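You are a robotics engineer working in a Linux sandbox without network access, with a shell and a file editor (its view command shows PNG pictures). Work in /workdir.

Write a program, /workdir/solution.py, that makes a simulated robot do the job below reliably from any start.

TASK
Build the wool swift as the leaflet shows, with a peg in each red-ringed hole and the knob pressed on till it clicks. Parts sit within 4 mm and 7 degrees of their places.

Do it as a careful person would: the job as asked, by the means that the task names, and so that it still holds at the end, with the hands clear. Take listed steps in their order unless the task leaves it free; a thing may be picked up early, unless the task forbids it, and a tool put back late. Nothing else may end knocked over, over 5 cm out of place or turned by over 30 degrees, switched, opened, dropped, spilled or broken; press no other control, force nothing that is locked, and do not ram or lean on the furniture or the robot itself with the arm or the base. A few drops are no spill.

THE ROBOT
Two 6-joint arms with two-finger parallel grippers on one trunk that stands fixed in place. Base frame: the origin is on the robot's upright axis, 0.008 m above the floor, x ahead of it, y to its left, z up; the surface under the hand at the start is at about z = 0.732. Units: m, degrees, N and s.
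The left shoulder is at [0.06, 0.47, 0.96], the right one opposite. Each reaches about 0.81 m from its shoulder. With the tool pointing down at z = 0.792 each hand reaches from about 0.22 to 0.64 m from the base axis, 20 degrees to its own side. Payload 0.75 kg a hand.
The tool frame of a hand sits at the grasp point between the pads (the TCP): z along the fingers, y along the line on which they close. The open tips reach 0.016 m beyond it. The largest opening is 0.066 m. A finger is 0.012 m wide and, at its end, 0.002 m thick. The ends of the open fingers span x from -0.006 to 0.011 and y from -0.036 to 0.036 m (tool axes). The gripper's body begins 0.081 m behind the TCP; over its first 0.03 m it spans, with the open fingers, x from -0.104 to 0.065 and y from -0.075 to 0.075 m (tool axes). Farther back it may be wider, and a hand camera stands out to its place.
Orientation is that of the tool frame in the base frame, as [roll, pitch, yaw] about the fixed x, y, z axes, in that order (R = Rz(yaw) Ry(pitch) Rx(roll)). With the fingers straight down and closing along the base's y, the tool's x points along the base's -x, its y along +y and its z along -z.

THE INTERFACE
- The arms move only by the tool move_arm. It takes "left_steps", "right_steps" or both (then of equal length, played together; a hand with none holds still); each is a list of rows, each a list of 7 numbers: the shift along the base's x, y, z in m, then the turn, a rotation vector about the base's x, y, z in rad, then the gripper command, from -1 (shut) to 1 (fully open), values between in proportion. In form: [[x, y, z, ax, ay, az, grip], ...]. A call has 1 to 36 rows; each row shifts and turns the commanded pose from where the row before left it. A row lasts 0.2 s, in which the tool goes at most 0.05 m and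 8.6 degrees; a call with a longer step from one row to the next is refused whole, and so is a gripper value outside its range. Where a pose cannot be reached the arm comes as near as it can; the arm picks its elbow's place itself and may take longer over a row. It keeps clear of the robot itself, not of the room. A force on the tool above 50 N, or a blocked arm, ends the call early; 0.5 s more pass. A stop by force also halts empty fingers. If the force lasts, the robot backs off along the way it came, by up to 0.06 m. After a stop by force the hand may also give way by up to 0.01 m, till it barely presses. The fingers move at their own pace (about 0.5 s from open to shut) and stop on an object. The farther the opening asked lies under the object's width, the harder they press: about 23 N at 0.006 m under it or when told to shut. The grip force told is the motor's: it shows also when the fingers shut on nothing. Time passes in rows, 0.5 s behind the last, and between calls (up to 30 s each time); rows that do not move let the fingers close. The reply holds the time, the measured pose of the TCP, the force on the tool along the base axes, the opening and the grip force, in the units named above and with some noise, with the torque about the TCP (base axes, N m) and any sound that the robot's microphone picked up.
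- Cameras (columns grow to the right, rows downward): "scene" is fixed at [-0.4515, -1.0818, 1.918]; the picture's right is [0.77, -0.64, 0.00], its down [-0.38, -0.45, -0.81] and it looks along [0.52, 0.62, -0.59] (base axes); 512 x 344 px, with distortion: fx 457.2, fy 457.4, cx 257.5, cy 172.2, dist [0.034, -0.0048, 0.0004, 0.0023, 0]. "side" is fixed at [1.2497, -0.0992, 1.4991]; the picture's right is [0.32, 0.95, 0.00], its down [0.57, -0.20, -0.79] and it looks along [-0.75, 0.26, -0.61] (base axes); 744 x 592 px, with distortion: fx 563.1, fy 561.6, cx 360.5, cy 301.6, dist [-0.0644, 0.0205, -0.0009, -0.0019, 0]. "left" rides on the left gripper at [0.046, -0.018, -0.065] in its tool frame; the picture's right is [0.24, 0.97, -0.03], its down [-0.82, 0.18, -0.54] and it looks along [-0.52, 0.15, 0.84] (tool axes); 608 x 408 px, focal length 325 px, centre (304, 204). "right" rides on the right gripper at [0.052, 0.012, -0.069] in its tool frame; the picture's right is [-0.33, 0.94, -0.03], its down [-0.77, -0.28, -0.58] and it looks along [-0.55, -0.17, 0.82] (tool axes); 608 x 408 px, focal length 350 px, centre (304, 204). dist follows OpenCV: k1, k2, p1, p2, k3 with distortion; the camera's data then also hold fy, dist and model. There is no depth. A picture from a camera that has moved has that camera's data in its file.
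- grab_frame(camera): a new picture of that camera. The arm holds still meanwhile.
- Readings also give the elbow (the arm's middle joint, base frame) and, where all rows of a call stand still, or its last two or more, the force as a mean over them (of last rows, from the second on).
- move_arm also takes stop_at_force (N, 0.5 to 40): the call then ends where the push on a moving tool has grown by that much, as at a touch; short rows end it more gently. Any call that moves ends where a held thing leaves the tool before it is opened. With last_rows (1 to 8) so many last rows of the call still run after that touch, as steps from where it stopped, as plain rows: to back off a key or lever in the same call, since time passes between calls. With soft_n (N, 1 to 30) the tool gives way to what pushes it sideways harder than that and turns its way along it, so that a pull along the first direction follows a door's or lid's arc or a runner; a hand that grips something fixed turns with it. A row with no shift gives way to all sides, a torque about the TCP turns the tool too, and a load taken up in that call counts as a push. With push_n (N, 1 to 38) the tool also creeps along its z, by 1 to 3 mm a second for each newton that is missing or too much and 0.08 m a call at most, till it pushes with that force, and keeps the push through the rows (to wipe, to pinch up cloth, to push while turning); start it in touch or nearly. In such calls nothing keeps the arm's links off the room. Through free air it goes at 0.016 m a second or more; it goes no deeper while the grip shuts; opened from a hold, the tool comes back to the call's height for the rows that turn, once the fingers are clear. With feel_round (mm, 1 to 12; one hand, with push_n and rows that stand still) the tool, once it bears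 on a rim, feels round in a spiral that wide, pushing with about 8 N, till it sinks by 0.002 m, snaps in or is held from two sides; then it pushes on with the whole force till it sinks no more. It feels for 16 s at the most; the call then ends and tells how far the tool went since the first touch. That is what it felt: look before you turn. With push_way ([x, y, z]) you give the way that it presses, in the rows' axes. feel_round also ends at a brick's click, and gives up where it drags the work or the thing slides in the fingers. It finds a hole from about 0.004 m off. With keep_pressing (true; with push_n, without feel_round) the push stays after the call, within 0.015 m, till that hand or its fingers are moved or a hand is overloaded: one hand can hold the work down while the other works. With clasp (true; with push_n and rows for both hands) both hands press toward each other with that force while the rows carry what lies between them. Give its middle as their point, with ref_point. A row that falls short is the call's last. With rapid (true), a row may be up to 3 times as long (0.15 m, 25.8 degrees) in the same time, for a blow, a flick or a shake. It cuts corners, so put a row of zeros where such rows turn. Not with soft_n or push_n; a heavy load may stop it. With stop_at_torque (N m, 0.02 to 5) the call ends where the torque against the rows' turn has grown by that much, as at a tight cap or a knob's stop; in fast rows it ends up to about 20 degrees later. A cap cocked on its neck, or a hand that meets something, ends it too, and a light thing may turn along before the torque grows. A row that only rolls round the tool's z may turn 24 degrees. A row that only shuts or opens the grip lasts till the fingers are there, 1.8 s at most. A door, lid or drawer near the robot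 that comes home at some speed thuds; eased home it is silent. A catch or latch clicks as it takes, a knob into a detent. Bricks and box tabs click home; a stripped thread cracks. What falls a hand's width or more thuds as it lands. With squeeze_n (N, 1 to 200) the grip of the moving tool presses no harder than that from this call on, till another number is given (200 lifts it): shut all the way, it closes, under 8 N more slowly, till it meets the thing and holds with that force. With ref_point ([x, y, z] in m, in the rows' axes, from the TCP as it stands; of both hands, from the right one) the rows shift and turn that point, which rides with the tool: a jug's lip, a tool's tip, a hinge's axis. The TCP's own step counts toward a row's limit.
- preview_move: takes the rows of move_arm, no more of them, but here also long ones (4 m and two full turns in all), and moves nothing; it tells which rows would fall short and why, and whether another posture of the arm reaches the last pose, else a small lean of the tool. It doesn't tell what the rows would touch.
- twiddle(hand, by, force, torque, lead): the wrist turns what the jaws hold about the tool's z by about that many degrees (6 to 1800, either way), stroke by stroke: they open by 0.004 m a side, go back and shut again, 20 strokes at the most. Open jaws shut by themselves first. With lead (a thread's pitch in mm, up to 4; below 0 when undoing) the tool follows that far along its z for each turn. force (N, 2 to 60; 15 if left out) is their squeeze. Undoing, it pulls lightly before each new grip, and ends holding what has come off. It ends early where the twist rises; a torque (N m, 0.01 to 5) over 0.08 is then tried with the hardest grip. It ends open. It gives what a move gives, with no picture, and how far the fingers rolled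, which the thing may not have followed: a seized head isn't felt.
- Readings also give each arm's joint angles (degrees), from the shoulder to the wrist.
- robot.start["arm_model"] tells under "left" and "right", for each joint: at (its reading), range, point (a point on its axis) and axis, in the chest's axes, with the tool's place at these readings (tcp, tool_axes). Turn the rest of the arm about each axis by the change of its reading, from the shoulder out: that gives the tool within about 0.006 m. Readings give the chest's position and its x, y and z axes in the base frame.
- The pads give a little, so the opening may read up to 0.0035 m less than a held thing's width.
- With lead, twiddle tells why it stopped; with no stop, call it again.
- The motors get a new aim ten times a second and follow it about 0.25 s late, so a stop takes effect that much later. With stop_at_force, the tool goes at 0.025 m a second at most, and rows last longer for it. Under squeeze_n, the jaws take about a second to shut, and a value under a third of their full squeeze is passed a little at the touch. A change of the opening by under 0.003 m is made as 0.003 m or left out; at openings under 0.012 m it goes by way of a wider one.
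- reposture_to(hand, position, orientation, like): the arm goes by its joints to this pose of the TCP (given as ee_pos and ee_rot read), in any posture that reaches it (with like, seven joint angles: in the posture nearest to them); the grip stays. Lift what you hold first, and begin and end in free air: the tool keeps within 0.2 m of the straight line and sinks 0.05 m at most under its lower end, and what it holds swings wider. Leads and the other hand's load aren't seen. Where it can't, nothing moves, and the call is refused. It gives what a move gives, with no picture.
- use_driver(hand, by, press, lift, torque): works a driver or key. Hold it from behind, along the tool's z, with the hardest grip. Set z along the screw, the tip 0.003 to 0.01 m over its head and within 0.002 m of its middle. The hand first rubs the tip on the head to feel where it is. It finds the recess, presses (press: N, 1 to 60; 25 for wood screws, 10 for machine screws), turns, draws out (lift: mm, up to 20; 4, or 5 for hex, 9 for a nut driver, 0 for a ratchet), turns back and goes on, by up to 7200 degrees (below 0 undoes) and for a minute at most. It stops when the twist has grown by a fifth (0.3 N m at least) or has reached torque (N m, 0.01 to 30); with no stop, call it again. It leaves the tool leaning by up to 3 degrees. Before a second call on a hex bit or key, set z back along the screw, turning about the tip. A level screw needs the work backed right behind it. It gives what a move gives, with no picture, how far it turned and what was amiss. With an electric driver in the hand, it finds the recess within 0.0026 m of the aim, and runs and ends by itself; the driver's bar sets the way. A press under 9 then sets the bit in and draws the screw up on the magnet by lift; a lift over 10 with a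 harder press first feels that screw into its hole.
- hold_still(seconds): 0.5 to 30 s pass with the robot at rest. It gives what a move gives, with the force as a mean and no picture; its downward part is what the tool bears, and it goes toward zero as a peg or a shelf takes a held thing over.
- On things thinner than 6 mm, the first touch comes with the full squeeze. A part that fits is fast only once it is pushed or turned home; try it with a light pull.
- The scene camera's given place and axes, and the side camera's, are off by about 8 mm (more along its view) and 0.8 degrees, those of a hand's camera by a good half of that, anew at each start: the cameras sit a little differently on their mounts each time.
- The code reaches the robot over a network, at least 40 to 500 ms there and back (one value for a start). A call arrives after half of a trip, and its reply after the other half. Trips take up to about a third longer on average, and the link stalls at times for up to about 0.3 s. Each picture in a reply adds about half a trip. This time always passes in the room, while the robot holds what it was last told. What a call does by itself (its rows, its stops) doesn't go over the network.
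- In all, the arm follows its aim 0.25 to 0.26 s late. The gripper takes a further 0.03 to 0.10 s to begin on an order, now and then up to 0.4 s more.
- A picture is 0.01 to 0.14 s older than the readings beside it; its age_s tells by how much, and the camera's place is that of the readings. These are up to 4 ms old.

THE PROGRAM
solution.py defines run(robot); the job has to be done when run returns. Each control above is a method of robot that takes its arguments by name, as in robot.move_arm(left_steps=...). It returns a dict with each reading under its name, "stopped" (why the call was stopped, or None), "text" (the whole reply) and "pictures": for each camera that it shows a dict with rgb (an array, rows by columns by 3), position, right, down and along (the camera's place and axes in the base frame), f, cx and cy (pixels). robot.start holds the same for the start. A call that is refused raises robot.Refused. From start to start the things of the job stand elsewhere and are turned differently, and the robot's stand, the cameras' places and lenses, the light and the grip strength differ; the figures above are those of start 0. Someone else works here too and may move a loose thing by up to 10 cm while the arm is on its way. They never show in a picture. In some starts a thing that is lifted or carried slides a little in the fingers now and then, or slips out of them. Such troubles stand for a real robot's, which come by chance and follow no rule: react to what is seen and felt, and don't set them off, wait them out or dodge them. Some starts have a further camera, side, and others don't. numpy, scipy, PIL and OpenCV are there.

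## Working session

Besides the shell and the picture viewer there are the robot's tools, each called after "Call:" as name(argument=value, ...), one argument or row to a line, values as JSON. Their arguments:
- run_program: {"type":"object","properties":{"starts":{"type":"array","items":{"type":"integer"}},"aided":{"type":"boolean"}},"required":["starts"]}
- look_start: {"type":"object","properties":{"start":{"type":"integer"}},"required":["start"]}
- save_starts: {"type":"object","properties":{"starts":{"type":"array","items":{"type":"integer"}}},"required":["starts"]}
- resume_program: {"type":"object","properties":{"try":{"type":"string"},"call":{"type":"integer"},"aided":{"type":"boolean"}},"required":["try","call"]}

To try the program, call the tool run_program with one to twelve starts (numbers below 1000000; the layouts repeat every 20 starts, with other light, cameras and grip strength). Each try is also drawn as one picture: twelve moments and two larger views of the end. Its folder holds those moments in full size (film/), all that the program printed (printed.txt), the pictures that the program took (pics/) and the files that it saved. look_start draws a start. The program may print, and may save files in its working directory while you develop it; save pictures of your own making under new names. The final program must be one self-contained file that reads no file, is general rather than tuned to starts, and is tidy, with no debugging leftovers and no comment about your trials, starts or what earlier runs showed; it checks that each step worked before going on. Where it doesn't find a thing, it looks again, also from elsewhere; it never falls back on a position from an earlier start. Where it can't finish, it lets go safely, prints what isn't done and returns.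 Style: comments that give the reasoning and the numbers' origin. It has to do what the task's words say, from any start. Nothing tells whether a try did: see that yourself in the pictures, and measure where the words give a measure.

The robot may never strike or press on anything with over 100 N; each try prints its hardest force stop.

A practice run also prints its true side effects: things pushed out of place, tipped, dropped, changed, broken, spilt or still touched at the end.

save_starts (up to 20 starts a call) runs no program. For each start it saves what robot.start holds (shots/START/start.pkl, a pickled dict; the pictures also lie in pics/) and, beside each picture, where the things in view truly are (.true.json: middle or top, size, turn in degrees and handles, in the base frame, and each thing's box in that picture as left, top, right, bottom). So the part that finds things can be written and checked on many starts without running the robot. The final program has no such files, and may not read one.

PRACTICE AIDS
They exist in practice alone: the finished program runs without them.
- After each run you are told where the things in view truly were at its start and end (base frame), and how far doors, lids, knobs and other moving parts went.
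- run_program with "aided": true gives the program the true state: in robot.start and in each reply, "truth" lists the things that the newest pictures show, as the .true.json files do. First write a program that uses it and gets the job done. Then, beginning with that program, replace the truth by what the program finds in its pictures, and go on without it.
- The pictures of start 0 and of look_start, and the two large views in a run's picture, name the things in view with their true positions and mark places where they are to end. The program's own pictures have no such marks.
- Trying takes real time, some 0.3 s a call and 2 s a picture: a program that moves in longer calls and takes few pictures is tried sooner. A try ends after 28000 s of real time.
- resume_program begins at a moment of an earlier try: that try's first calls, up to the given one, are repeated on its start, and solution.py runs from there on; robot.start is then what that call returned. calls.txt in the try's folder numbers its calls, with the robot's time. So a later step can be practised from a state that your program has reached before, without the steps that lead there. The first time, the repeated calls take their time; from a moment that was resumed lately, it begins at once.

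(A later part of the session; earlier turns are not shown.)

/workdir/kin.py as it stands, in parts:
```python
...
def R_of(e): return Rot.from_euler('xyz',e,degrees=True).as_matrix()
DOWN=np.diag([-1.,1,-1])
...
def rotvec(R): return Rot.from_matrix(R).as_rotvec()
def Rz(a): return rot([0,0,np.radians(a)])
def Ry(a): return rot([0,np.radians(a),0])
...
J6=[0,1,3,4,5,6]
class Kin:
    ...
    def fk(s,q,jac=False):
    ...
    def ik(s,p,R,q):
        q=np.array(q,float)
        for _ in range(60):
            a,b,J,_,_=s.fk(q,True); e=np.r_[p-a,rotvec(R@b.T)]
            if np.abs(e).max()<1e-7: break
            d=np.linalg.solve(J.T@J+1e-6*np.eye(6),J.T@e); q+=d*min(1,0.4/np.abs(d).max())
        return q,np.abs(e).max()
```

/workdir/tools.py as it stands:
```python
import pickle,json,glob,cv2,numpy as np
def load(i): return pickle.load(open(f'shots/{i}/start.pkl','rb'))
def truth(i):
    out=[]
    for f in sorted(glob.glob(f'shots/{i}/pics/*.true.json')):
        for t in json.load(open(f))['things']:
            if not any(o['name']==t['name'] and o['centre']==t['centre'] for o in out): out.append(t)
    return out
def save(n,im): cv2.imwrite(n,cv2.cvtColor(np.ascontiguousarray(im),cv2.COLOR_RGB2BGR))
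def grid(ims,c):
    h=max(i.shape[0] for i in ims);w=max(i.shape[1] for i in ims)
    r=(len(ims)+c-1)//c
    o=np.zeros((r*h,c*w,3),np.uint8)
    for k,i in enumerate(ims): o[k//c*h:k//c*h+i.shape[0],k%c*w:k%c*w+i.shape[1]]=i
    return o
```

View /workdir/v/a.png

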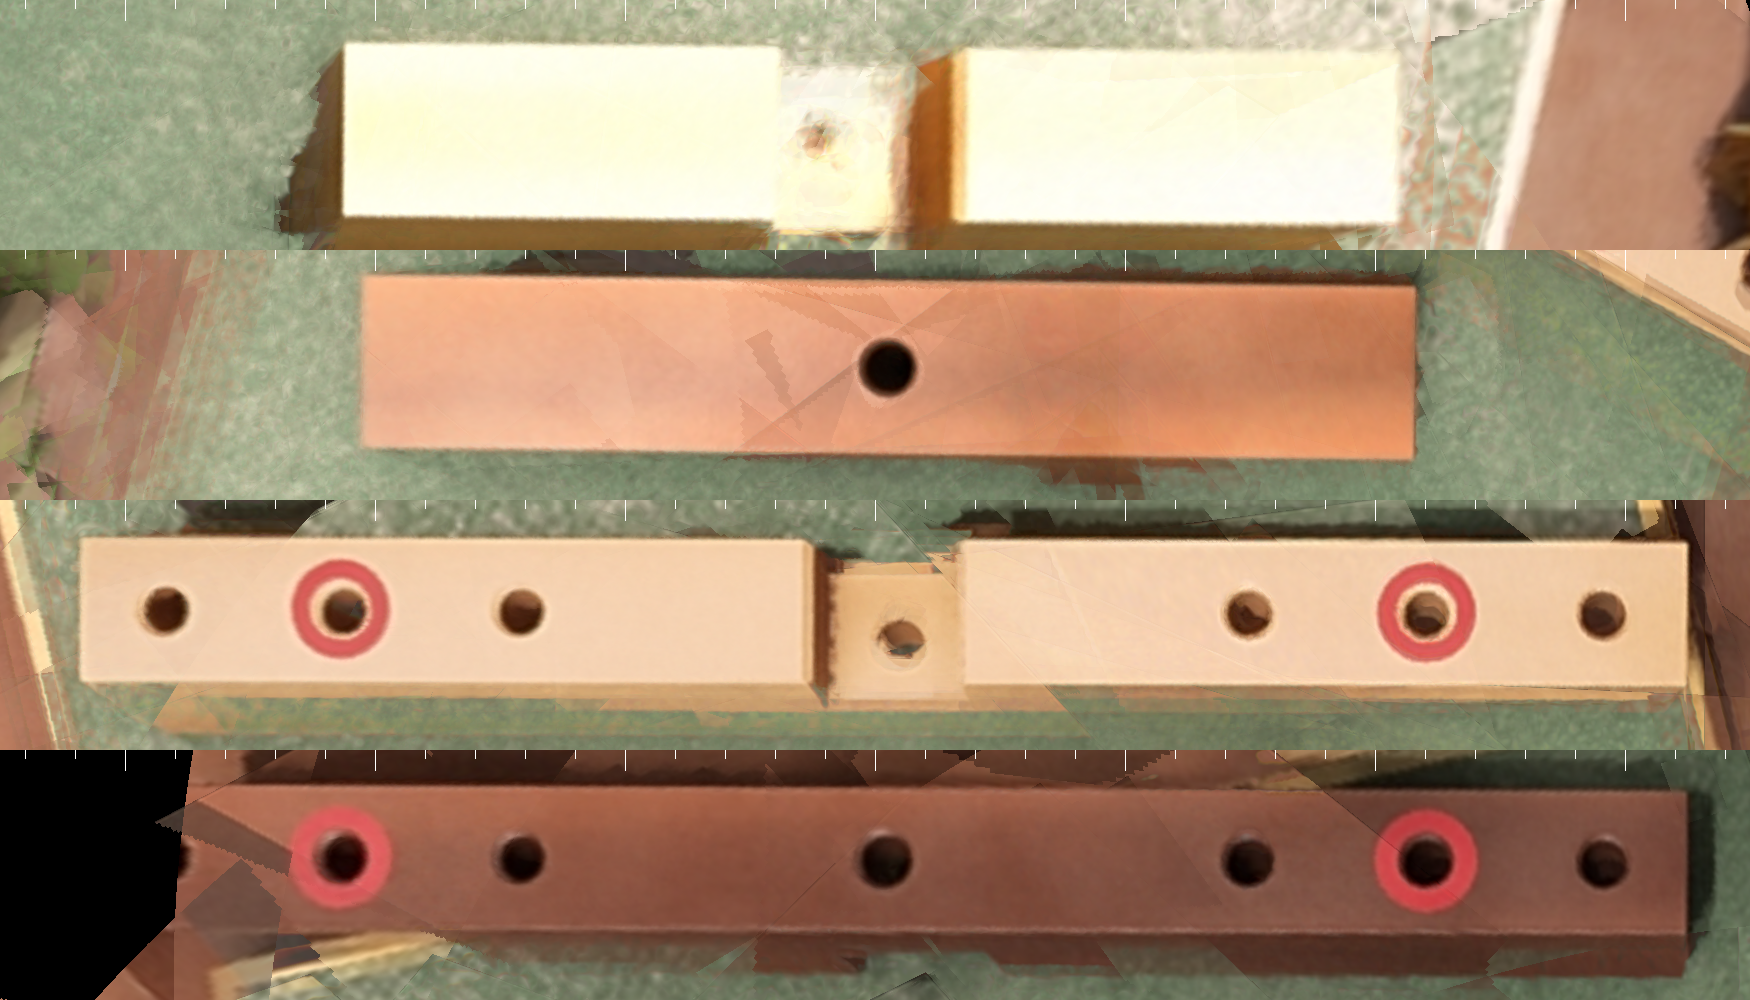

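```bash
cd /workdir
cat kin.py > solution.py; cat >> solution.py <<'E'
import pickle
def run(robot):
    st=robot.start
    cmd={h:[np.array(st[h+'_ee_pos'])+[0,0,.004],DOWN] for h in('left','right')}
    log=[]
    def go(h,p,R,g=1,hold=0,tag=None,n=1):
        p=np.array(p,float)
        d=p-cmd[h][0]; rv=rotvec(R@cmd[h][1].T)
        n=int(max(n,np.ceil(np.linalg.norm(d)/0.04),np.ceil(np.degrees(np.linalg.norm(rv))/8)))
        rows=[list(d/n)+list(rv/n)+[g]]*n+[[0]*6+[g]]*hold
        r=robot.move_arm(**{h+'_steps':[[float(x) for x in a] for a in rows]})
        cmd[h]=[p,R]
        log.append(dict(h=h,cmd=(p,R),r=r,tag=tag))
    go('left',[0.3,0.4,1.0],DOWN)
    h='right';K=Kin(st,h)
    go(h,[0.33,-0.2,1.0],DOWN)
    p=np.array([0.38,0,0.86]);R=Rz(55)@Ry(-25)@DOWN
    go(h,p,R,hold=3)
    q,_=K.ik(p,R,np.radians([55,20,90,0,50,0]))
    for j in range(6):
        s=np.radians([.05,.15,.1,.1,.06,.1][j])
        for d in [s]*20+[-s]*35+[s]*15:
            q[j]+=d; go(h,*K.fk(q),tag=j)
    for k in range(4): go(h,*K.fk(q),tag='rest',hold=5)
    pickle.dump((st,log),open('log.pkl','wb'))
E
```

```text
(no output)
```

Call:
run_program(
  starts=[3],
)

```text
start 3: the program ran to its end; ended at 468 s after 427 calls; force stops 0; side effects: none; picture: runs/004_start3/film.png
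truly, at the start (base frame, m): swift foot middle [0.563, 0.009, 0.755], turned 145.0 degrees; cross foot middle [0.498, 0.273, 0.755], turned -175.0 degrees; steel spindle middle [0.379, -0.213, 0.777], turned 147.0 degrees; nylon bush middle [0.495, -0.376, 0.751], turned 51.0 degrees; swift arm middle [0.487, 0.32, 0.753], turned -174.0 degrees; swift arm middle [0.508, 0.47, 0.751], turned 172.0 degrees; skein peg middle [0.519, -0.24, 0.797], turned 158.0 degrees; skein peg middle [0.596, -0.242, 0.797], turned 77.0 degrees; skein peg middle [0.517, -0.308, 0.797], turned 49.0 degrees; skein peg middle [0.594, -0.31, 0.797], turned 68.0 degrees; red knob middle [0.424, -0.122, 0.756], turned 52.0 degrees; green work board middle [0.483, 0.032, 0.749], turned -92.0 degrees
truly, at the end (base frame, m): swift foot middle [0.563, 0.009, 0.755], turned 145.0 degrees; cross foot middle [0.498, 0.273, 0.755], turned -175.0 degrees; steel spindle middle [0.379, -0.213, 0.777], turned 147.0 degrees; nylon bush middle [0.495, -0.376, 0.751], turned 51.0 degrees; swift arm middle [0.487, 0.32, 0.753], turned -174.0 degrees; swift arm middle [0.508, 0.47, 0.751], turned 172.0 degrees; skein peg middle [0.519, -0.24, 0.797], turned 158.0 degrees; skein peg middle [0.596, -0.242, 0.797], turned 77.0 degrees; skein peg middle [0.517, -0.308, 0.797], turned 49.0 degrees; skein peg middle [0.594, -0.31, 0.797], turned 68.0 degrees; red knob middle [0.424, -0.122, 0.756], turned 52.0 degrees; green work board middle [0.483, 0.032, 0.749], turned -92.0 degrees; yellow long-sleeved top middle [0.774, -0.152, 0.763], its own corners (two of the hem, then the upper outer ends) [[0.738, -0.232, 0.736], [0.699, -0.09, 0.738], [0.771, -0.057, 0.744], [0.795, -0.15, 0.738]], the middle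 of its top edge [0.814, -0.126, 0.758], 17% lying open; green shorts middle [0.788, 0.144, 0.766], its own corners (two of the hem, then the upper outer ends) [[0.836, 0.103, 0.735], [0.819, 0.213, 0.735], [0.842, 0.23, 0.759], [0.878, 0.099, 0.738]], the middle of its top edge [0.799, 0.229, 0.779], 20% lying open
```

```bash
cd /workdir; cat > an2.py <<'E'
from kin import *
from tools import *
np.set_printoptions(suppress=True,linewidth=300,precision=2)
st,log=pickle.load(open(sorted(glob.glob('runs/*_start3/log.pkl'))[-1],'rb'))
h='right';K=Kin(st,h);L=[e for e in log if e['h']==h]
Q=np.degrees([K.ik(np.array(e['r'][h+'_ee_pos']),R_of(e['r'][h+'_ee_rot']),np.radians(e['r'][h+'_joint angles'])[J6])[0] for e in L])
Q2=np.array([e['r'][h+'_joint angles'] for e in L])[:,J6]
print(Q[1],(Q-Q2).std(0),(Q-Q2).mean(0))
dQ=np.diff(Q,axis=0,prepend=Q[:1]);P=np.array([e['r'][h+'_ee_pos'] for e in L]);dP=np.diff(P,axis=0,prepend=P[:1])
J=K.fk(np.radians(Q[1]),True)[2][:3]*np.pi/180
for j in range(6):
    m=np.array([e['tag']==j for e in L]); 
    print(j,np.linalg.norm(J[:,j])*1000,' '.join(str(int(round(x))) for x in (100*(dP[m]@J[:,j]/(J[:,j]@J[:,j]) if j<5 else dQ[m,j]))),'| others',np.ptp(Q2[m],axis=0))
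print(P[-5:]*1000)
E
python3 an2.py
```

```text
[55.77 33.7  84.01 -0.63 38.64  1.35] [0.03 0.02 0.04 0.07 0.05 0.09] [ 0.02 -0.04  0.06 -0.01 -0.02  0.03]
0 9.805273919293048 1 8 11 1 10 10 1 9 0 0 0 9 0 9 0 11 6 0 7 13 1 0 0 0 0 0 0 -5 -6 -7 -12 -8 -9 0 -1 -16 0 0 0 -7 -12 0 0 0 -9 -14 -1 -10 -4 0 -10 -10 0 0 -5 0 1 0 -1 0 0 6 0 0 8 9 1 6 7 10 | others [1.4 0.  0.  1.  0.7 1.1]
1 9.977603681598518 -1 14 2 20 24 2 28 18 6 23 0 27 2 28 1 9 14 9 21 17 5 5 3 -4 0 0 2 1 0 -5 -1 0 1 -3 -1 0 3 -25 -1 -5 -8 -14 -12 -37 -17 0 -3 -18 -46 -16 -8 -5 -19 -3 -7 0 0 -2 -7 1 0 -2 -1 0 0 3 1 0 -3 0 | others [0.  2.7 0.1 0.4 0.9 0.5]
2 8.250309732202037 0 0 -1 9 0 3 12 17 20 4 16 5 31 7 0 0 11 25 5 11 0 0 0 2 -6 0 -2 -23 0 -10 -2 -1 0 -20 0 1 -43 -33 -8 -10 0 -22 0 -18 0 -18 -8 0 -19 0 0 -18 -37 -1 0 0 -1 0 -10 -4 11 5 0 26 7 1 0 16 38 0 | others [0.  0.  3.  0.9 0.7 0.7]
3 2.1740516279659583 0 -10 -8 6 4 0 0 26 80 0 0 0 -14 0 -6 0 79 0 0 0 0 10 0 0 -61 0 -19 0 0 0 0 0 -20 -3 0 0 -27 0 -51 -10 0 0 0 -38 0 0 0 -17 0 0 0 0 -32 -17 0 0 0 -10 0 0 0 92 0 0 -3 3 4 0 0 0 | others [0.  0.  0.  3.  0.5 1.1]
4 3.4856922136195467 0 0 0 0 0 46 0 0 0 0 0 1 0 41 0 0 0 0 0 13 0 1 0 4 0 0 0 0 0 0 -14 6 0 8 0 0 0 0 0 0 0 -60 -15 -5 -4 1 -15 -5 0 0 0 0 0 0 -75 -10 0 0 1 1 0 35 4 0 0 -1 0 0 0 41 | others [0.  0.  0.3 0.6 1.5 0.4]
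5 0.0012452753151855768 -1 0 0 0 44 19 0 0 0 42 0 15 -1 -1 17 26 0 1 0 63 -15 0 1 -5 -17 0 0 0 -143 0 27 -1 0 0 0 -73 0 0 31 -1 -60 1 0 -13 0 -32 0 0 0 0 -17 0 0 0 -51 0 0 4 0 0 0 0 30 -1 0 0 0 47 0 0 | others [0.  0.  0.  0.8 0.  3.5]
[[377.4  -2.7 854.1]
 [377.4  -2.7 854.1]
 [377.4  -2.7 854.1]
 [377.4  -2.7 854.1]
 [377.4  -2.7 854.1]]
```

```bash
cd /workdir; mkdir -p src
cat > src/00_head.py <<'E'
"""Builds the wool swift: foot, cross foot, spindle, bush, light arm, dark arm, knob, four pegs.

The readings of the arms are degrees off and the holes leave about a millimetre, so the program first
calibrates both arms and hand cameras on the grain of the board's felt. It then finds the parts by fitting
their shapes to the edges in the pictures. Each part is looked at again before it is gripped, in the fingers
over its seat, and after it is let go; a step that did not work is done again from wherever the part lies.

Units are metres and radians; poses are 4 x 4 matrices in the base frame.
"""
import itertools

import cv2
import numpy as np
from scipy.spatial import ConvexHull
from scipy.spatial.transform import Rotation

MM = 0.001
DEG = np.pi / 180
UP = np.array([0.0, 0.0, 1.0])


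class Setback(Exception):
    """A step went wrong in a way that a fresh look and another try may mend."""


# ---------------------------------------------------------------- geometry

def rot(vector):
    """Rotation matrix of a rotation vector."""
    return cv2.Rodrigues(np.asarray(vector, float))[0]


def rotvec(matrix):
    return Rotation.from_matrix(matrix).as_rotvec()


def rot_x(angle):
    return rot([angle, 0, 0])


def rot_y(angle):
    return rot([0, angle, 0])


def rot_z(angle):
    return rot([0, 0, angle])


def pose(position=(0, 0, 0), axes=None):
    result = np.eye(4)
    result[:3, 3] = position
    if axes is not None:
        result[:3, :3] = axes
    return result


def inverse(frame):
    return pose(-frame[:3, 3] @ frame[:3, :3], frame[:3, :3].T)


def apply(frame, points):
    return np.asarray(points) @ frame[:3, :3].T + frame[:3, 3]


def shifted(frame, shift):
    return pose(frame[:3, 3] + shift, frame[:3, :3])


def moved(frame, twist):
    """The frame shifted along and turned about its own axes."""
    return frame @ pose(twist[:3], rot(twist[3:6]))


def twist_between(start, end):
    """The twist for which moved(start, twist) is end."""
    step = inverse(start) @ end
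    return np.r_[step[:3, 3], rotvec(step[:3, :3])]


def norm(vectors):
    return np.sqrt(np.sum(np.square(vectors), axis=-1))


def unit(vectors):
    return vectors / np.maximum(norm(vectors), 1e-12)[..., None]


def bearing(vector):
    return np.arctan2(vector[1], vector[0])


def wrap(angle, period=2 * np.pi):
    return (angle + period / 2) % period - period / 2


def tilt_of(frame):
    return np.arccos(np.clip(frame[2, 2], -1, 1))


def blur(image, sigma):
    return cv2.GaussianBlur(image, (0, 0), sigma)


def vertex_offset(before, peak, after):
    """Where a parabola through three equally spaced values has its top, from the middle one."""
    return 0.5 * (before - after) / np.minimum(before + after - 2 * peak, -1e-9)


E
cat > src/20_arm.py <<'E'
# ---------------------------------------------------------------- the arms

# Link lengths and joint ranges as robot.start["arm_model"] gives them; its third joint is a dummy.
JOINTS = [0, 1, 3, 4, 5, 6]
UPPER_ARM = np.array([0.05955, 0.0, 0.3])
FOREARM = 0.3
WRIST_TO_TCP = 0.1997
JOINT_RANGE = np.array([[-175, -104, 2, -175, -105, -175], [175, 70, 178, 175, 126, 175]]) * DEG
FINGERS_DOWN = np.diag([-1.0, 1.0, -1.0])
FULL_OPENING = 0.066
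MAX_ROWS = 36


class Arm:
    """One arm: its kinematics, its calibration, and moves that make up for sag and friction."""

    def __init__(self, robot, name):
        self.robot, self.name = robot, name
        self.side = 1 if name == "left" else -1
        self.shoulder = np.array([0.06, 0.47 * self.side, 0.96])
        self.zero_error = np.zeros(6)    # true minus read joint angles
        self.mount_error = np.zeros(6)   # twist from the told to the true place of the camera
        self.trim = np.zeros(6)          # what the command needs beyond the model of sag and friction
        self.heading = np.zeros(6)       # which way each joint was last driven
        self.opening = FULL_OPENING
        self.held = None                 # the part in the fingers,
        self.hold = None                 # and its pose in the tool frame
        self.read(robot.start)
        self.mount = inverse(self.read_pose) @ told_camera_pose(robot.start["pictures"][name])
        self.aim = self.joints.copy()
        self.command = self.forward(self.joints + self.lead(self.joints))

    def read(self, reply):
        self.reply = reply
        axes = Rotation.from_euler("xyz", reply[self.name + "_ee_rot"], degrees=True).as_matrix()
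        self.read_pose = pose(reply[self.name + "_ee_pos"], axes)
        # The pose is read ten times finer than the joint angles.
        joints = self.solve(self.read_pose)
        self.joints = np.array(reply[self.name + "_joint angles"])[JOINTS] * DEG if joints is None else joints
        self.gap = reply[self.name + "_finger_gap"]

    def links(self, joints):
        """Elbow, wrist and tool pose for these joint angles. The left arm's rolling joints are mirrored."""
        swing, shoulder, elbow, roll, pitch, spin = joints
        upper = rot_z(-self.side * swing) @ rot_y(shoulder)
        fore = upper @ rot_y(elbow)
        axes = fore @ rot_z(-self.side * roll) @ rot_y(pitch) @ rot_z(-self.side * spin)
        elbow_at = self.shoulder + upper @ UPPER_ARM
        wrist_at = elbow_at + fore[:, 2] * FOREARM
        return elbow_at, wrist_at, pose(wrist_at + axes[:, 2] * WRIST_TO_TCP, axes)

    def forward(self, joints):
        return self.links(joints)[2]

    def solve(self, tool):
        """Joint angles for a tool pose (elbow up, wrist bent down), or None if it is out of reach."""
        wrist = tool[:3, 3] - tool[:3, 2] * WRIST_TO_TCP - self.shoulder
        distance, upper = norm(wrist), norm(UPPER_ARM)
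        if not 0.1 < distance < upper + FOREARM:
            return None
        crank = np.arctan2(UPPER_ARM[0], UPPER_ARM[2])
        bend = np.arccos((distance ** 2 - upper ** 2 - FOREARM ** 2) / (2 * upper * FOREARM))
        shoulder = (np.arctan2(norm(wrist[:2]), wrist[2]) - crank
                    - np.arctan2(FOREARM * np.sin(bend), upper + FOREARM * np.cos(bend)))
        swing = bearing(wrist)
        rest = (rot_z(swing) @ rot_y(shoulder + bend + crank)).T @ tool[:3, :3]
        roll, spin = np.arctan2(rest[1, 2], rest[0, 2]), np.arctan2(rest[2, 1], -rest[2, 0])
        return np.array([-self.side * swing, shoulder, bend + crank, -self.side * roll, tilt_of(rest),
                         -self.side * spin])

    @property
    def tool(self):
        """The true pose of the tool."""
        return self.forward(self.joints + self.zero_error)

    @property
    def camera(self):
        """The true pose of the camera in the tool frame."""
        return moved(self.mount, self.mount_error)

    def lead(self, joints):
        """How far the command has to lie beyond the joint angles that the arm is to come to rest at.

        Measured on this robot: gravity pulls shoulder, elbow and wrist below their command, and friction leaves
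        a dead band on either side, which at the shoulder grows with the reach (2.3 degrees wide at 0.55 m).
        """
        reach = norm(self.forward(joints)[:2, 3] - self.shoulder[:2])
        band = np.clip(3.0 * (reach - 0.22), 0.2, 1.1)
        sag = np.array([0, 0.2 - band, -0.42, 0, -0.35, 0])
        return (sag + self.heading * np.array([0.08, band, 0.3, 0.1, 0.15, 0.1])) * DEG

    def row_to(self, joints):
        """The rows that take the command to where the joints read these angles."""
        step = joints - self.aim
        self.heading = np.clip(self.heading + step / (0.12 * DEG), -1, 1)
        self.aim = joints
        target = self.forward(joints + self.lead(joints) + self.trim)
        twist = np.r_[target[:3, 3] - self.command[:3, 3], rotvec(target[:3, :3] @ self.command[:3, :3].T)]
        self.command = target
        count = int(max(norm(twist[:3]) / 0.048, norm(twist[3:]) / (8.3 * DEG))) + 1
        return [twist / count] * count

    def play(self, rows, **options):
        grip = 2 * self.opening / FULL_OPENING - 1
        for first in range(0, len(rows), MAX_ROWS):
            steps = [[*map(float, row), float(grip)] for row in rows[first:first + MAX_ROWS]]
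            self.read(self.robot.move_arm(**{self.name + "_steps": steps}, **options))
            if self.reply["stopped"]:
                self.restart()
                raise Setback(f"the {self.name} arm was stopped: {self.reply['stopped']}")

    def restart(self):
        """After a stop the robot goes on from where the arm stands."""
        self.aim, self.command = self.joints.copy(), self.read_pose.copy()
        self.trim, self.heading = np.zeros(6), np.zeros(6)

    def follow(self, tools):
        """Goes through these true tool poses, one to a row."""
        rows = []
        for tool in tools:
            rows += self.row_to(self.solve(tool) - self.zero_error)
        self.play(rows + [np.zeros(6)])

    def glide(self, goal, step=0.02):
        """Goes straight to a true tool pose, by about this step a row."""
        start = self.forward(self.aim + self.zero_error)
        twist = twist_between(start, goal)
        count = int(max(norm(twist[:3]) / step, norm(twist[3:]) / (6 * DEG))) + 1
        self.follow([moved(start, twist * (k + 1) / count) for k in range(count)])

    def swing(self, goal, step=0.035):
        """The poses on the way to a true tool pose when all joints turn evenly, easing in and out."""
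        start, end = self.aim + self.zero_error, self.solve(goal)
        way = [self.forward(start + (end - start) * k / 8) for k in range(9)]
        twists = np.array([twist_between(a, b) for a, b in zip(way, way[1:])])
        count = int(8 * max(norm(twists[:, :3]).max() / step, norm(twists[:, 3:]).max() / (6.5 * DEG))) + 2
        share = np.arange(1, count + 1) / count
        share -= 0.25 * np.sin(2 * np.pi * share) / (2 * np.pi)
        return [self.forward(start + (end - start) * k) for k in share]

    def miss(self, goal, point):
        """From where a point of the tool frame is to where it would be with the tool at the goal."""
        return apply(goal, point) - apply(self.tool, point)

    def nudge(self, goal, point):
        """One correcting move that brings a point of the tool frame to where the goal pose has it.

        The joints stick and slip by about a millimetre, the wrist's by half a degree, so not all six coordinates
        can be met. What counts is the point's place in plan; its height and the tool's turn count less.
        """
        joints = self.joints + self.zero_error

        def error(tool):
            return np.r_[apply(goal, point) - apply(tool, point), rotvec(goal[:3, :3] @ tool[:3, :3].T)]

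        now = error(self.tool)
        slope = np.array([now - error(self.forward(joints + d)) for d in 1e-4 * np.eye(6)]).T / 1e-4
        weight = 1 / np.array([0.3 * MM, 0.3 * MM, 0.8 * MM, 0.7 * DEG, 0.7 * DEG, 0.7 * DEG])
        slope, now = slope * weight[:, None], now * weight
        change = np.linalg.solve(slope.T @ slope + np.eye(6) / DEG ** 2, slope.T @ now)
        # What the last move left undone is partly chance and partly a lasting error: learn half of it.
        self.trim += 0.5 * np.clip(self.aim - self.joints, -DEG, DEG)
        self.aim = self.joints.copy()
        self.play(self.row_to(self.joints + change))

    def settle(self, goal, point=(0, 0, 0), within=0.8 * MM, height_within=1.5 * MM, tries=10):
        """Nudges the tool till the point is at its place; tells whether it got there."""
        for _ in range(tries):
            miss = self.miss(goal, point)
            if norm(miss[:2]) < within and abs(miss[2]) < height_within:
                return True
            self.nudge(goal, point)
        return False

    def set_opening(self, opening, **options):
        """Moves the fingers alone; they may take 0.5 s to begin and as long again to get there."""
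        self.opening = float(np.clip(opening, 0, FULL_OPENING))
        self.play([np.zeros(6)] * 4, **options)


E
cat > src/30_view.py <<'E'
# ---------------------------------------------------------------- pictures

def told_camera_pose(picture):
    axes = np.array([picture["right"], picture["down"], picture["along"]]).T
    return pose(picture["position"], Rotation.from_matrix(axes).as_matrix())


class View:
    """A picture of a hand camera with the pose that it was taken from."""

    def __init__(self, arm):
        picture = arm.robot.grab_frame(camera=arm.name)["pictures"][arm.name]
        self.arm = arm
        self.rgb = np.ascontiguousarray(picture["rgb"], np.uint8)
        self.focal = picture["f"]
        self.centre = np.array([picture["cx"], picture["cy"]]) - 0.5   # counted from the first pixel's middle
        self.size = np.array(self.rgb.shape[1::-1])
        # The camera's told place and the tool's reading have noise of their own, so take their mean.
        told = told_camera_pose(picture) @ inverse(arm.mount)
        self.joints = arm.solve(moved(arm.read_pose, twist_between(arm.read_pose, told) / 2))
        self.screens = []   # the solids of the robot that may hide things, each with its pose
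        self.place()

    def place(self):
        self.pose = self.arm.forward(self.joints + self.arm.zero_error) @ self.arm.camera
        self.eye = self.pose[:3, 3]

    def project(self, points):
        local = (points - self.eye) @ self.pose[:3, :3]
        return local[..., :2] / np.maximum(local[..., 2:], 1e-4) * self.focal + self.centre

    def rays(self, pixels):
        flat = (pixels - self.centre) / self.focal
        return np.concatenate([flat, np.ones_like(flat[..., :1])], -1) @ self.pose[:3, :3].T

    def on_level(self, pixels, height):
        rays = self.rays(pixels)
        return self.eye + rays * (height - self.eye[2]) / rays[..., 2:]

    def frames(self, pixels, margin=2):
        return np.all((pixels > margin) & (pixels < self.size - 1 - margin), axis=-1)

    def felt(self):
        """1 where the picture is green like the felt, whose sheen leaves only a faint tint."""
        red, green, blue = cv2.split(blur(self.rgb.astype(np.float32), 2.5))
        return ((green > 1.02 * red) & (green > 1.02 * blue) & (green > 45)).astype(np.float32)


def sample(image, pixels, method=cv2.INTER_LINEAR):
    """The image at a two-dimensional array of pixel places; 0 outside it."""
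    pixels = np.clip(pixels, -9, 9999).astype(np.float32)
    return cv2.remap(image, pixels, None, method)


def level_grid(low, high, step, height):
    """Points of a level plane, x along the rows and y along the columns."""
    x, y = np.meshgrid(np.arange(low[0], high[0], step), np.arange(low[1], high[1], step), indexing="ij")
    return np.stack([x, y, np.full_like(x, height)], -1)


E
cat > src/35_calib.py <<'E'
# ---------------------------------------------------------------- calibration on the felt

WORKSPACE = np.array([[0.10, -0.66], [0.86, 0.76]])   # what the hands reach, and half an arm of the swift more
PATCH = 16                                            # half a side of a matched patch of felt, mm


def grain_map(view, grid):
    """The felt's grain (2 to 6 mm) as seen from above, at unit contrast, and how much of each patch is felt."""
    pixels = view.project(grid)
    mask = sample(cv2.erode(view.felt(), np.ones((7, 7))), pixels, cv2.INTER_NEAREST)
    mask *= norm(grid - view.eye) < 0.5   # farther off, a pixel is coarser than the grain
    grey = sample(view.rgb.astype(np.float32).mean(2), pixels, cv2.INTER_CUBIC) * mask

    def local_mean(image, sigma):
        return blur(image, sigma) / (blur(mask, sigma) + 1e-3)

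    grain = (local_mean(grey, 0.8) - local_mean(grey, 3)) * mask
    grain /= np.sqrt(local_mean(grain ** 2, 8) + 0.1)
    return grain, cv2.blur(mask, (2 * PATCH + 1,) * 2)


def match_felt(views, height, reach):
    """Pixels of the same spots of felt in pairs of views, sought up to reach mm from where they are expected."""
    grid = level_grid(*WORKSPACE, MM, height)
    rim = PATCH + reach
    cells = np.mgrid[rim:grid.shape[0] - rim:20, rim:grid.shape[1] - rim:20].reshape(2, -1)
    spots = grid[cells[0], cells[1]]
    grains, usable = [], []
    for view in views:
        grain, cover = grain_map(view, grid)
        grains.append(grain)
        usable.append(cover[cells[0], cells[1]] > 0.85)
    sights = [unit(spots - view.eye) for view in views]
    matches = []
    for a, b in itertools.combinations(range(len(views)), 2):
        # The grain is a sheen on the nap and looks alike only from within about 35 degrees.
        shared = np.flatnonzero(usable[a] & usable[b] & (np.sum(sights[a] * sights[b], 1) > np.cos(35 * DEG)))
        found = []
        for k in shared[::len(shared) // 30 + 1]:
            x, y = cells[:, k]
            patch = grains[a][x - PATCH:x + PATCH + 1, y - PATCH:y + PATCH + 1]
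            area = grains[b][x - rim:x + rim + 1, y - rim:y + rim + 1]
            score = cv2.matchTemplate(area, patch, cv2.TM_CCORR) / patch.size
            i, j = np.unravel_index(score.argmax(), score.shape)
            if score[i, j] > 0.45 and 0 < min(i, j) and max(i, j) < 2 * reach:   # chance gives about 0.3
                shift = [i + vertex_offset(*score[i - 1:i + 2, j]), j + vertex_offset(*score[i, j - 1:j + 2]), reach]
                found.append([spots[k], spots[k] + (np.array(shift) - reach) * MM])
        if len(found) >= 3:
            here, there = np.transpose(found, (1, 0, 2))
            agree = norm(there - here - np.median(there - here, 0)) < 8 * MM
            if agree.sum() >= max(3, len(found) / 2):
                matches.append((views[a], views[b], views[a].project(here[agree]), views[b].project(there[agree])))
    return matches


def calibrate(arms, views, height):
    """Finds the joints' zero errors, the cameras' mounts and the felt's height that make all views agree.

    Returns the height, and how uncertain it leaves the place of either tool over the middle of the table.
    """
    # Spreads from the robot's description: degrees at the wrist, less at the big joints, a few millimetres and
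    # half a degree at the camera's mount, a centimetre in the height of the stand.
    arm_spread = np.r_[np.array([1, 0.6, 0.6, 2.5, 2.5, 2.5]) * DEG, [4 * MM] * 3, [0.35 * DEG] * 3]
    spread = np.r_[arm_spread, arm_spread, 15 * MM]
    state = np.r_[arms[0].zero_error, arms[0].mount_error, arms[1].zero_error, arms[1].mount_error, 0] / spread

    def adopt(values):
        values = values * spread
        for arm, own in zip(arms, values[:24].reshape(2, 12)):
            arm.zero_error, arm.mount_error = own[:6], own[6:]
        for view in views:
            view.place()
        return height + values[24]

    def pixel_errors(values):
        level = adopt(values)
        return np.concatenate([b.project(a.on_level(in_a, level)) - in_b for a, b, in_a, in_b in matches])

    def tools_apart(values):
        level = adopt(values)
        left, right = [arm.forward(arm.solve(pose([0.35, 0, height], FINGERS_DOWN)) + arm.zero_error)[:3, 3]
                       for arm in arms]
        return np.r_[left - right, left[2] - level]

    def slopes(function):
        now = function(state)
        return now, np.stack([function(state + d) - now for d in 1e-3 * np.eye(25)], -1) / 1e-3

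    for reach in (45, 45, 25, 5):
        matches = match_felt(views, adopt(state), reach)
        if not matches:
            return height, np.inf
        # The matches of a pair share the noise of its two readings, so many count little more than a few.
        share = np.concatenate([np.full(len(m[2]), min(1, 6 / len(m[2]))) for m in matches])
        for tolerance in (reach, reach / 3, reach / 8, 1.0, 0.6):
            errors, slope = slopes(pixel_errors)
            weight = np.repeat(share / (1 + (norm(errors) / tolerance) ** 2) ** 2, 2) / max(0.4, tolerance / 4) ** 2
            slope = slope.reshape(-1, 25)
            information = slope.T @ (slope * weight[:, None]) + np.eye(25)
            state = state - np.linalg.solve(information, slope.T @ (weight * errors.ravel()) + state)
        trace("calibration", reach, len(matches), sum(m[0].arm is not m[1].arm for m in matches), len(errors), np.percentile(norm(errors), [50, 90]))
    _, slope = slopes(tools_apart)
    doubt = np.sqrt(np.diag(slope @ np.linalg.solve(information, slope.T)).max())
    return adopt(state), doubt


E
cat > dev_rec.py <<'E'

# ---- development recorder
import pickle as _pickle, time as _time, traceback as _tb
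np.set_printoptions(suppress=True, linewidth=200, precision=2)
_LOG=[]
def trace(*a): print(f"[{len(_LOG)}]",*[(round(float(x),3) if isinstance(x,(float,np.floating)) else x) for x in a],file=_OUT,flush=True)
import sys as _sys
_OUT=_sys.stdout
class _Rec:
    def __init__(s,r): s.r=r; s.start=r.start; s.Refused=r.Refused
    def __getattr__(s,n):
        f=getattr(s.r,n)
        def g(**k):
            r=f(**k); c=dict(r)
            c['pictures']={a:{**p,'rgb':cv2.imencode('.png',np.asarray(p['rgb']))[1]} for a,p in r.get('pictures',{}).items()}
            _LOG.append((n,k,c))
            extra=[l for l in r['text'].split('\n') if not l.startswith(('t:','left_','right_','chest','left joints','right joints','taken'))]
            if extra or r.get('stopped'): trace('REPLY',n,r.get('stopped'),extra)
            return r
        return g
_run=run
def run(robot):
    global _OUT
    _OUT=open('trace.txt','w'); t=_time.time()
    try: _run(_Rec(robot))
    except Exception: trace(_tb.format_exc()); print(_tb.format_exc()[-600:])
    finally:
        trace('real time',_time.time()-t,'cpu',_time.process_time()); _pickle.dump((robot.start,_LOG),open('log.pkl','wb'))
E
cat > build.py <<'E'
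import glob,sys,re
src=''.join(open(f).read() for f in sorted(glob.glob('src/*.py')))
if sys.argv[1:]==['final']:
    src=''.join(l for l in src.splitlines(True) if not l.lstrip().startswith('trace('))
    open('solution.py','w').write(src.rstrip()+'\n')
else:
    dev=src+''.join(open(f).read() for f in sys.argv[1:])+open('dev_rec.py').read()
    open('solution.py','w').write(dev); open('sol.py','w').write(dev)
E
cat > replay.py <<'E'
import pickle,glob,cv2,numpy as np
class End(BaseException): pass
class Replay:
    class Refused(Exception): pass
    def __init__(s,d,stop=None):
        s.start,s.log=pickle.load(open(glob.glob(f'runs/{d}/log.pkl')[0],'rb')); s.i=0; s.stop=stop or len(s.log)
    def __getattr__(s,n):
        if n.startswith('__'): raise AttributeError(n)
        def g(**k):
            if s.i>=s.stop: raise End()
            m,_,r=s.log[s.i]
            if m!=n: print('replay diverged at',s.i,m,n); raise End()
            s.i+=1; r=dict(r); r['pictures']={a:{**p,'rgb':cv2.imdecode(p['rgb'],1)} for a,p in r['pictures'].items()}
            return r
        return g
def views_of(S,d,stop=None):
    """all views of a run, without running its logic"""
    R=Replay(d,stop); arms={h:S.Arm(R,h) for h in('left','right')}; V=[]
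    while R.i<R.stop:
        n,k,r=R.log[R.i]
        if n=='grab_frame' and k['camera'] in arms:
            v=S.View(arms[k['camera']]); v.call=R.i; v.state={h:(a.joints.copy(),a.gap) for h,a in arms.items()}; v.truth=r.get('truth'); V.append(v)
        else:
            R.i+=1
            if 'left_ee_pos' in r:
                for a in arms.values(): a.read(r)
    return list(arms.values()),V
E
cat > exp1.py <<'E'
SURVEY = [  # x, y (to the arm's own side), height, lean outward, lean sideways, spin
    (0.33, 0.30, 0.30, -20, 0, 0), (0.24, 0.33, 0.22, -15, 10, 60), (0.42, 0.35, 0.26, -25, -10, 80), (0.50, 0.33, 0.22, -15, 0, 10),
    (0.52, 0.28, 0.26, 5, 10, -70), (0.40, 0.24, 0.20, -15, -12, -50), (0.27, 0.16, 0.24, -15, 0, 30),
    (0.42, 0.12, 0.27, 0, 12, 70), (0.33, 0.03, 0.22, -5, 0, 10), (0.38, -0.03, 0.17, 25, 0, 45), (0.44, 0.02, 0.19, 25, -10, -40), (0.46, 0.06, 0.18, 20, 5, 110),
    (0.36, 0.02, 0.17, 10, 10, -85), (0.45, 0.05, 0.18, 30, 0, 0)]
def survey_pose(arm, x, y, h, lean, side, spin):
    p = np.array([x, y*arm.side, 0.75+h]); az = bearing(p-arm.shoulder)
    return pose(p, rot_z(az)@rot_y(-lean*DEG)@rot_x(arm.side*side*DEG)@rot_z(arm.side*spin*DEG)@FINGERS_DOWN)
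def run(robot):
    arms=[Arm(robot,'left'),Arm(robot,'right')]; views=[]
    for a in arms: a.follow(a.swing(survey_pose(a,*SURVEY[0])))
    for a in arms:
        for s in SURVEY:
            g=survey_pose(a,*s); a.follow(a.swing(g)); views.append(View(a)); trace(a.miss(g,(0,0,0))*1000)
        for k in range(3):
            g=survey_pose(a,0.36+0.04*k,0.0,0.19,15+10*k,0,0); pt=np.array([0.03,0,0.04])
            a.follow(a.swing(shifted(g,UP*.03))); a.glide(g,0.008)
            e=[a.miss(g,pt)]
            for i in range(7): a.nudge(g,pt); e.append(a.miss(g,pt))
            for i in range(7): g=shifted(g,-UP*.0025); a.nudge(g,pt); e.append(a.miss(g,pt))
            e=np.array(e)*1000; trace('lat',norm(e[:,:2]).round(1),'z',e[:,2].round(1),a.trim/DEG)
        a.follow(a.swing(survey_pose(a,*SURVEY[0])))
E
python3 build.py exp1.py; python3 -c "
from sol import *
from tools import load
class R: start=load(0)
for h in('left','right'):
    a=Arm(R,h); print(a.joints/DEG,R.start[h+'_joint angles'],twist_between(a.read_pose,a.command)*[1e3,1e3,1e3,57,57,57])
for s in SURVEY: print(a.solve(survey_pose(a,*s))/DEG)
"
```

```text
[ 61.86  26.68  52.69  -0.03 101.53  61.75] [61.8, 26.6, 0.0, 52.8, 0.0, 101.5, 61.7] [-0.54 -1.   -7.02  1.18 -0.64 -0.  ]
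[23.21  9.47 90.71  0.09 80.54 23.1 ] [23.2, 9.5, 0.0, 90.7, 0.1, 80.6, 23.0] [-2.56  1.1  -4.6  -0.43 -1.02 -0.  ]
[ 32.2    5.45  87.48   0.   107.07  -0.  ]
[ 44.96 -11.15 121.82  -8.12  85.47  67.56]
[ 14.15  21.49  74.08   8.69 109.84  79.04]
[ 17.65  33.13  59.88  -0.   101.98  10.  ]
[ 26.57  25.24  64.76 -10.36  85.8  -65.05]
[ 28.93  23.04  81.26  10.63  91.67 -54.74]
[55.89 14.12 86.16  0.   94.72 30.  ]
[ 48.92  30.9   53.65 -12.03  96.31  73.49]
[58.47 38.65 49.09 -0.   97.26 10.  ]
[57.38 34.32 69.81 -0.   50.87 45.  ]
[ 45.9   32.99  68.73  14.29  54.81 -51.98]
[ 47.68  32.62  69.62  -6.69  58.1  115.41]
[ 60.23  33.38  68.95 -11.44  68.76 -76.88]
[47.12 27.05 81.85 -0.   41.1   0.  ]
```

Call:
run_program(
  starts=[23,25,29,36,37,38],
  aided=true,
)

```text
start 23: the program ran to its end; ended at 213 s after 156 calls; force stops 0; side effects: none; picture: runs/005_start23/film.png
truly, at the start (base frame, m): swift foot middle [0.563, 0.009, 0.755], turned 145.0 degrees; cross foot middle [0.499, 0.272, 0.755], turned -175.0 degrees; steel spindle middle [0.379, -0.213, 0.777], turned 147.0 degrees; nylon bush middle [0.495, -0.376, 0.751], turned 51.0 degrees; swift arm middle [0.488, 0.319, 0.753], turned -174.0 degrees; swift arm middle [0.508, 0.469, 0.751], turned 172.0 degrees; skein peg middle [0.519, -0.24, 0.797], turned 158.0 degrees; skein peg middle [0.596, -0.243, 0.797], turned 77.0 degrees; skein peg middle [0.517, -0.308, 0.797], turned 49.0 degrees; skein peg middle [0.594, -0.31, 0.797], turned 68.0 degrees; red knob middle [0.424, -0.122, 0.756], turned 52.0 degrees; green work board middle [0.483, 0.032, 0.749], turned -92.0 degrees
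truly, at the end (base frame, m): swift foot middle [0.563, 0.009, 0.755], turned 145.0 degrees; cross foot middle [0.499, 0.272, 0.755], turned -175.0 degrees; steel spindle middle [0.379, -0.213, 0.777], turned 147.0 degrees; nylon bush middle [0.495, -0.376, 0.751], turned 51.0 degrees; swift arm middle [0.488, 0.319, 0.753], turned -174.0 degrees; swift arm middle [0.508, 0.469, 0.751], turned 172.0 degrees; skein peg middle [0.519, -0.24, 0.797], turned 158.0 degrees; skein peg middle [0.596, -0.243, 0.797], turned 77.0 degrees; skein peg middle [0.517, -0.308, 0.797], turned 49.0 degrees; skein peg middle [0.594, -0.31, 0.797], turned 68.0 degrees; red knob middle [0.424, -0.122, 0.756], turned 52.0 degrees; green work board middle [0.483, 0.032, 0.749], turned -92.0 degrees

start 25: the program ran to its end; ended at 220 s after 156 calls; force stops 0; side effects: none; picture: runs/005_start25/film.png
truly, at the start (base frame, m): swift foot middle [0.526, 0.096, 0.765], turned -13.0 degrees; cross foot middle [0.482, 0.346, 0.765], turned 11.0 degrees; steel spindle middle [0.395, -0.188, 0.786], turned -29.0 degrees; nylon bush middle [0.452, -0.14, 0.761], turned -161.0 degrees; swift arm middle [0.483, 0.499, 0.753], turned -179.0 degrees; swift arm middle [0.506, 0.41, 0.763], turned -169.0 degrees; skein peg middle [0.508, -0.214, 0.806], turned 41.0 degrees; skein peg middle [0.584, -0.216, 0.806], turned -99.0 degrees; skein peg middle [0.507, -0.281, 0.806], turned 174.0 degrees; skein peg middle [0.582, -0.283, 0.806], turned -140.0 degrees; red knob middle [0.38, -0.103, 0.765], turned -138.0 degrees; green work board middle [0.472, 0.052, 0.759], turned -91.0 degrees
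truly, at the end (base frame, m): swift foot middle [0.526, 0.096, 0.765], turned -13.0 degrees; cross foot middle [0.482, 0.346, 0.765], turned 11.0 degrees; steel spindle middle [0.395, -0.188, 0.786], turned -29.0 degrees; nylon bush middle [0.452, -0.14, 0.761], turned -161.0 degrees; swift arm middle [0.483, 0.499, 0.753], turned -179.0 degrees; swift arm middle [0.506, 0.41, 0.763], turned -169.0 degrees; skein peg middle [0.508, -0.214, 0.806], turned 41.0 degrees; skein peg middle [0.584, -0.216, 0.806], turned -99.0 degrees; skein peg middle [0.507, -0.281, 0.806], turned 174.0 degrees; skein peg middle [0.582, -0.283, 0.806], turned -140.0 degrees; red knob middle [0.38, -0.103, 0.765], turned -138.0 degrees; green work board middle [0.472, 0.052, 0.759], turned -91.0 degrees
truly, parts that move: brown pizza box lid flap turns from 90 (shut) to 0 (open) degrees: -0 at the start, -0 to -0 on the way, -0 at the end

start 29: the program ran to its end; ended at 203 s after 156 calls; force stops 0; side effects: none; picture: runs/005_start29/film.png
truly, at the start (base frame, m): swift foot middle [0.595, 0.136, 0.759], turned 32.0 degrees; cross foot middle [0.544, 0.267, 0.759], turned -5.0 degrees; steel spindle middle [0.457, -0.237, 0.781], turned -116.0 degrees; nylon bush middle [0.676, -0.125, 0.756], turned 159.0 degrees; swift arm middle [0.539, 0.401, 0.758], turned -1.0 degrees; swift arm middle [0.564, 0.341, 0.758], turned 176.0 degrees; skein peg middle [0.554, -0.242, 0.8], turned -101.0 degrees; skein peg middle [0.657, -0.239, 0.801], turned 132.0 degrees; skein peg middle [0.58, -0.303, 0.801], turned -91.0 degrees; skein peg middle [0.655, -0.305, 0.801], turned -91.0 degrees; red knob middle [0.527, -0.33, 0.76], turned -18.0 degrees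; green work board middle [0.545, 0.03, 0.754], turned -91.0 degrees
truly, at the end (base frame, m): swift foot middle [0.595, 0.136, 0.759], turned 32.0 degrees; cross foot middle [0.544, 0.267, 0.759], turned -5.0 degrees; steel spindle middle [0.457, -0.237, 0.781], turned -116.0 degrees; nylon bush middle [0.676, -0.125, 0.756], turned 159.0 degrees; swift arm middle [0.539, 0.401, 0.758], turned -1.0 degrees; swift arm middle [0.564, 0.341, 0.758], turned 176.0 degrees; skein peg middle [0.554, -0.242, 0.8], turned -101.0 degrees; skein peg middle [0.657, -0.239, 0.801], turned 132.0 degrees; skein peg middle [0.58, -0.303, 0.801], turned -91.0 degrees; skein peg middle [0.655, -0.305, 0.801], turned -91.0 degrees; red knob middle [0.527, -0.33, 0.76], turned -18.0 degrees

start 36: the program ran to its end; ended at 240 s after 156 calls; force stops 0; side effects: none; picture: runs/005_start36/film.png
truly, at the start (base frame, m): swift foot middle [0.462, -0.069, 0.764], turned 73.0 degrees; cross foot middle [0.493, 0.144, 0.764], turned -16.0 degrees; steel spindle middle [0.386, -0.334, 0.785], turned 82.0 degrees; nylon bush middle [0.32, -0.388, 0.76], turned -118.0 degrees; swift arm middle [0.5, 0.216, 0.762], turned -8.0 degrees; swift arm middle [0.607, 0.322, 0.758], turned -9.0 degrees; skein peg middle [0.497, -0.37, 0.805], turned -137.0 degrees; skein peg middle [0.572, -0.378, 0.805], turned 23.0 degrees; skein peg middle [0.489, -0.436, 0.805], turned 29.0 degrees; skein peg middle [0.565, -0.444, 0.805], turned 27.0 degrees; red knob middle [0.492, -0.54, 0.755], turned -165.0 degrees; green work board middle [0.483, -0.1, 0.758], turned -96.0 degrees
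truly, at the end (base frame, m): swift foot middle [0.462, -0.069, 0.764], turned 73.0 degrees; cross foot middle [0.493, 0.144, 0.764], turned -16.0 degrees; steel spindle middle [0.386, -0.334, 0.785], turned 82.0 degrees; nylon bush middle [0.32, -0.388, 0.76], turned -118.0 degrees; swift arm middle [0.5, 0.216, 0.762], turned -8.0 degrees; swift arm middle [0.607, 0.322, 0.758], turned -9.0 degrees; skein peg middle [0.497, -0.37, 0.805], turned -137.0 degrees; skein peg middle [0.572, -0.378, 0.805], turned 23.0 degrees; skein peg middle [0.489, -0.436, 0.805], turned 29.0 degrees; skein peg middle [0.565, -0.444, 0.805], turned 27.0 degrees; red knob middle [0.492, -0.54, 0.755], turned -165.0 degrees; green work board middle [0.483, -0.1, 0.758], turned -96.0 degrees

start 37: the program ran to its end; ended at 256 s after 156 calls; force stops 0; side effects: none; picture: runs/005_start37/film.png
truly, at the start (base frame, m): swift foot middle [0.462, 0.069, 0.771], turned 42.0 degrees; cross foot middle [0.444, 0.252, 0.771], turned -177.0 degrees; steel spindle middle [0.29, -0.268, 0.793], turned 48.0 degrees; nylon bush middle [0.278, -0.15, 0.767], turned 66.0 degrees; swift arm middle [0.394, 0.442, 0.759], turned 1.0 degrees; swift arm middle [0.495, 0.358, 0.769], turned 170.0 degrees; skein peg middle [0.43, -0.284, 0.814], turned 101.0 degrees; skein peg middle [0.508, -0.285, 0.814], turned -174.0 degrees; skein peg middle [0.429, -0.353, 0.814], turned -135.0 degrees; skein peg middle [0.507, -0.354, 0.814], turned -2.0 degrees; red knob middle [0.364, -0.409, 0.771], turned -50.0 degrees; green work board middle [0.39, -0.01, 0.765], turned -91.0 degrees; yellow long-sleeved top middle [0.683, -0.19, 0.779], its own corners (two of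 the hem, then the upper outer ends) [[0.648, -0.27, 0.751], [0.608, -0.128, 0.753], [0.679, -0.094, 0.76], [0.704, -0.187, 0.753]], the middle of its top edge [0.723, -0.163, 0.773], 17% lying open; folded blue top middle [0.696, -0.438, 0.787]
truly, at the end (base frame, m): swift foot middle [0.462, 0.069, 0.771], turned 42.0 degrees; cross foot middle [0.444, 0.252, 0.771], turned -177.0 degrees; steel spindle middle [0.29, -0.268, 0.793], turned 48.0 degrees; nylon bush middle [0.278, -0.15, 0.767], turned 66.0 degrees; swift arm middle [0.394, 0.442, 0.759], turned 1.0 degrees; swift arm middle [0.495, 0.358, 0.769], turned 170.0 degrees; skein peg middle [0.43, -0.284, 0.814], turned 101.0 degrees; skein peg middle [0.508, -0.285, 0.814], turned -174.0 degrees; skein peg middle [0.429, -0.353, 0.814], turned -135.0 degrees; skein peg middle [0.507, -0.354, 0.814], turned -2.0 degrees; red knob middle [0.364, -0.409, 0.771], turned -50.0 degrees; green work board middle [0.39, -0.01, 0.765], turned -91.0 degrees

start 38: the program ran to its end; ended at 219 s after 156 calls; force stops 0; side effects: none; picture: runs/005_start38/film.png
truly, at the start (base frame, m): swift foot middle [0.41, -0.007, 0.76], turned -17.0 degrees; cross foot middle [0.542, 0.267, 0.76], turned 0.0 degrees; steel spindle middle [0.441, -0.243, 0.782], turned 55.0 degrees; nylon bush middle [0.405, -0.327, 0.756], turned -99.0 degrees; swift arm middle [0.467, 0.33, 0.758], turned -166.0 degrees; swift arm middle [0.457, 0.45, 0.756], turned -159.0 degrees; skein peg middle [0.559, -0.258, 0.802], turned -45.0 degrees; skein peg middle [0.636, -0.251, 0.802], turned 132.0 degrees; skein peg middle [0.564, -0.325, 0.802], turned -15.0 degrees; skein peg middle [0.642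, -0.319, 0.802], turned 113.0 degrees; red knob middle [0.468, -0.443, 0.753], turned 40.0 degrees; green work board middle [0.493, 0.009, 0.754], turned -85.0 degrees
truly, at the end (base frame, m): swift foot middle [0.41, -0.007, 0.76], turned -17.0 degrees; cross foot middle [0.542, 0.267, 0.76], turned 0.0 degrees; steel spindle middle [0.441, -0.243, 0.782], turned 55.0 degrees; nylon bush middle [0.405, -0.327, 0.756], turned -99.0 degrees; swift arm middle [0.467, 0.33, 0.758], turned -166.0 degrees; swift arm middle [0.457, 0.45, 0.756], turned -159.0 degrees; skein peg middle [0.559, -0.258, 0.802], turned -45.0 degrees; skein peg middle [0.636, -0.251, 0.802], turned 132.0 degrees; skein peg middle [0.564, -0.325, 0.802], turned -15.0 degrees; skein peg middle [0.642, -0.319, 0.802], turned 113.0 degrees; red knob middle [0.468, -0.443, 0.753], turned 40.0 degrees
```

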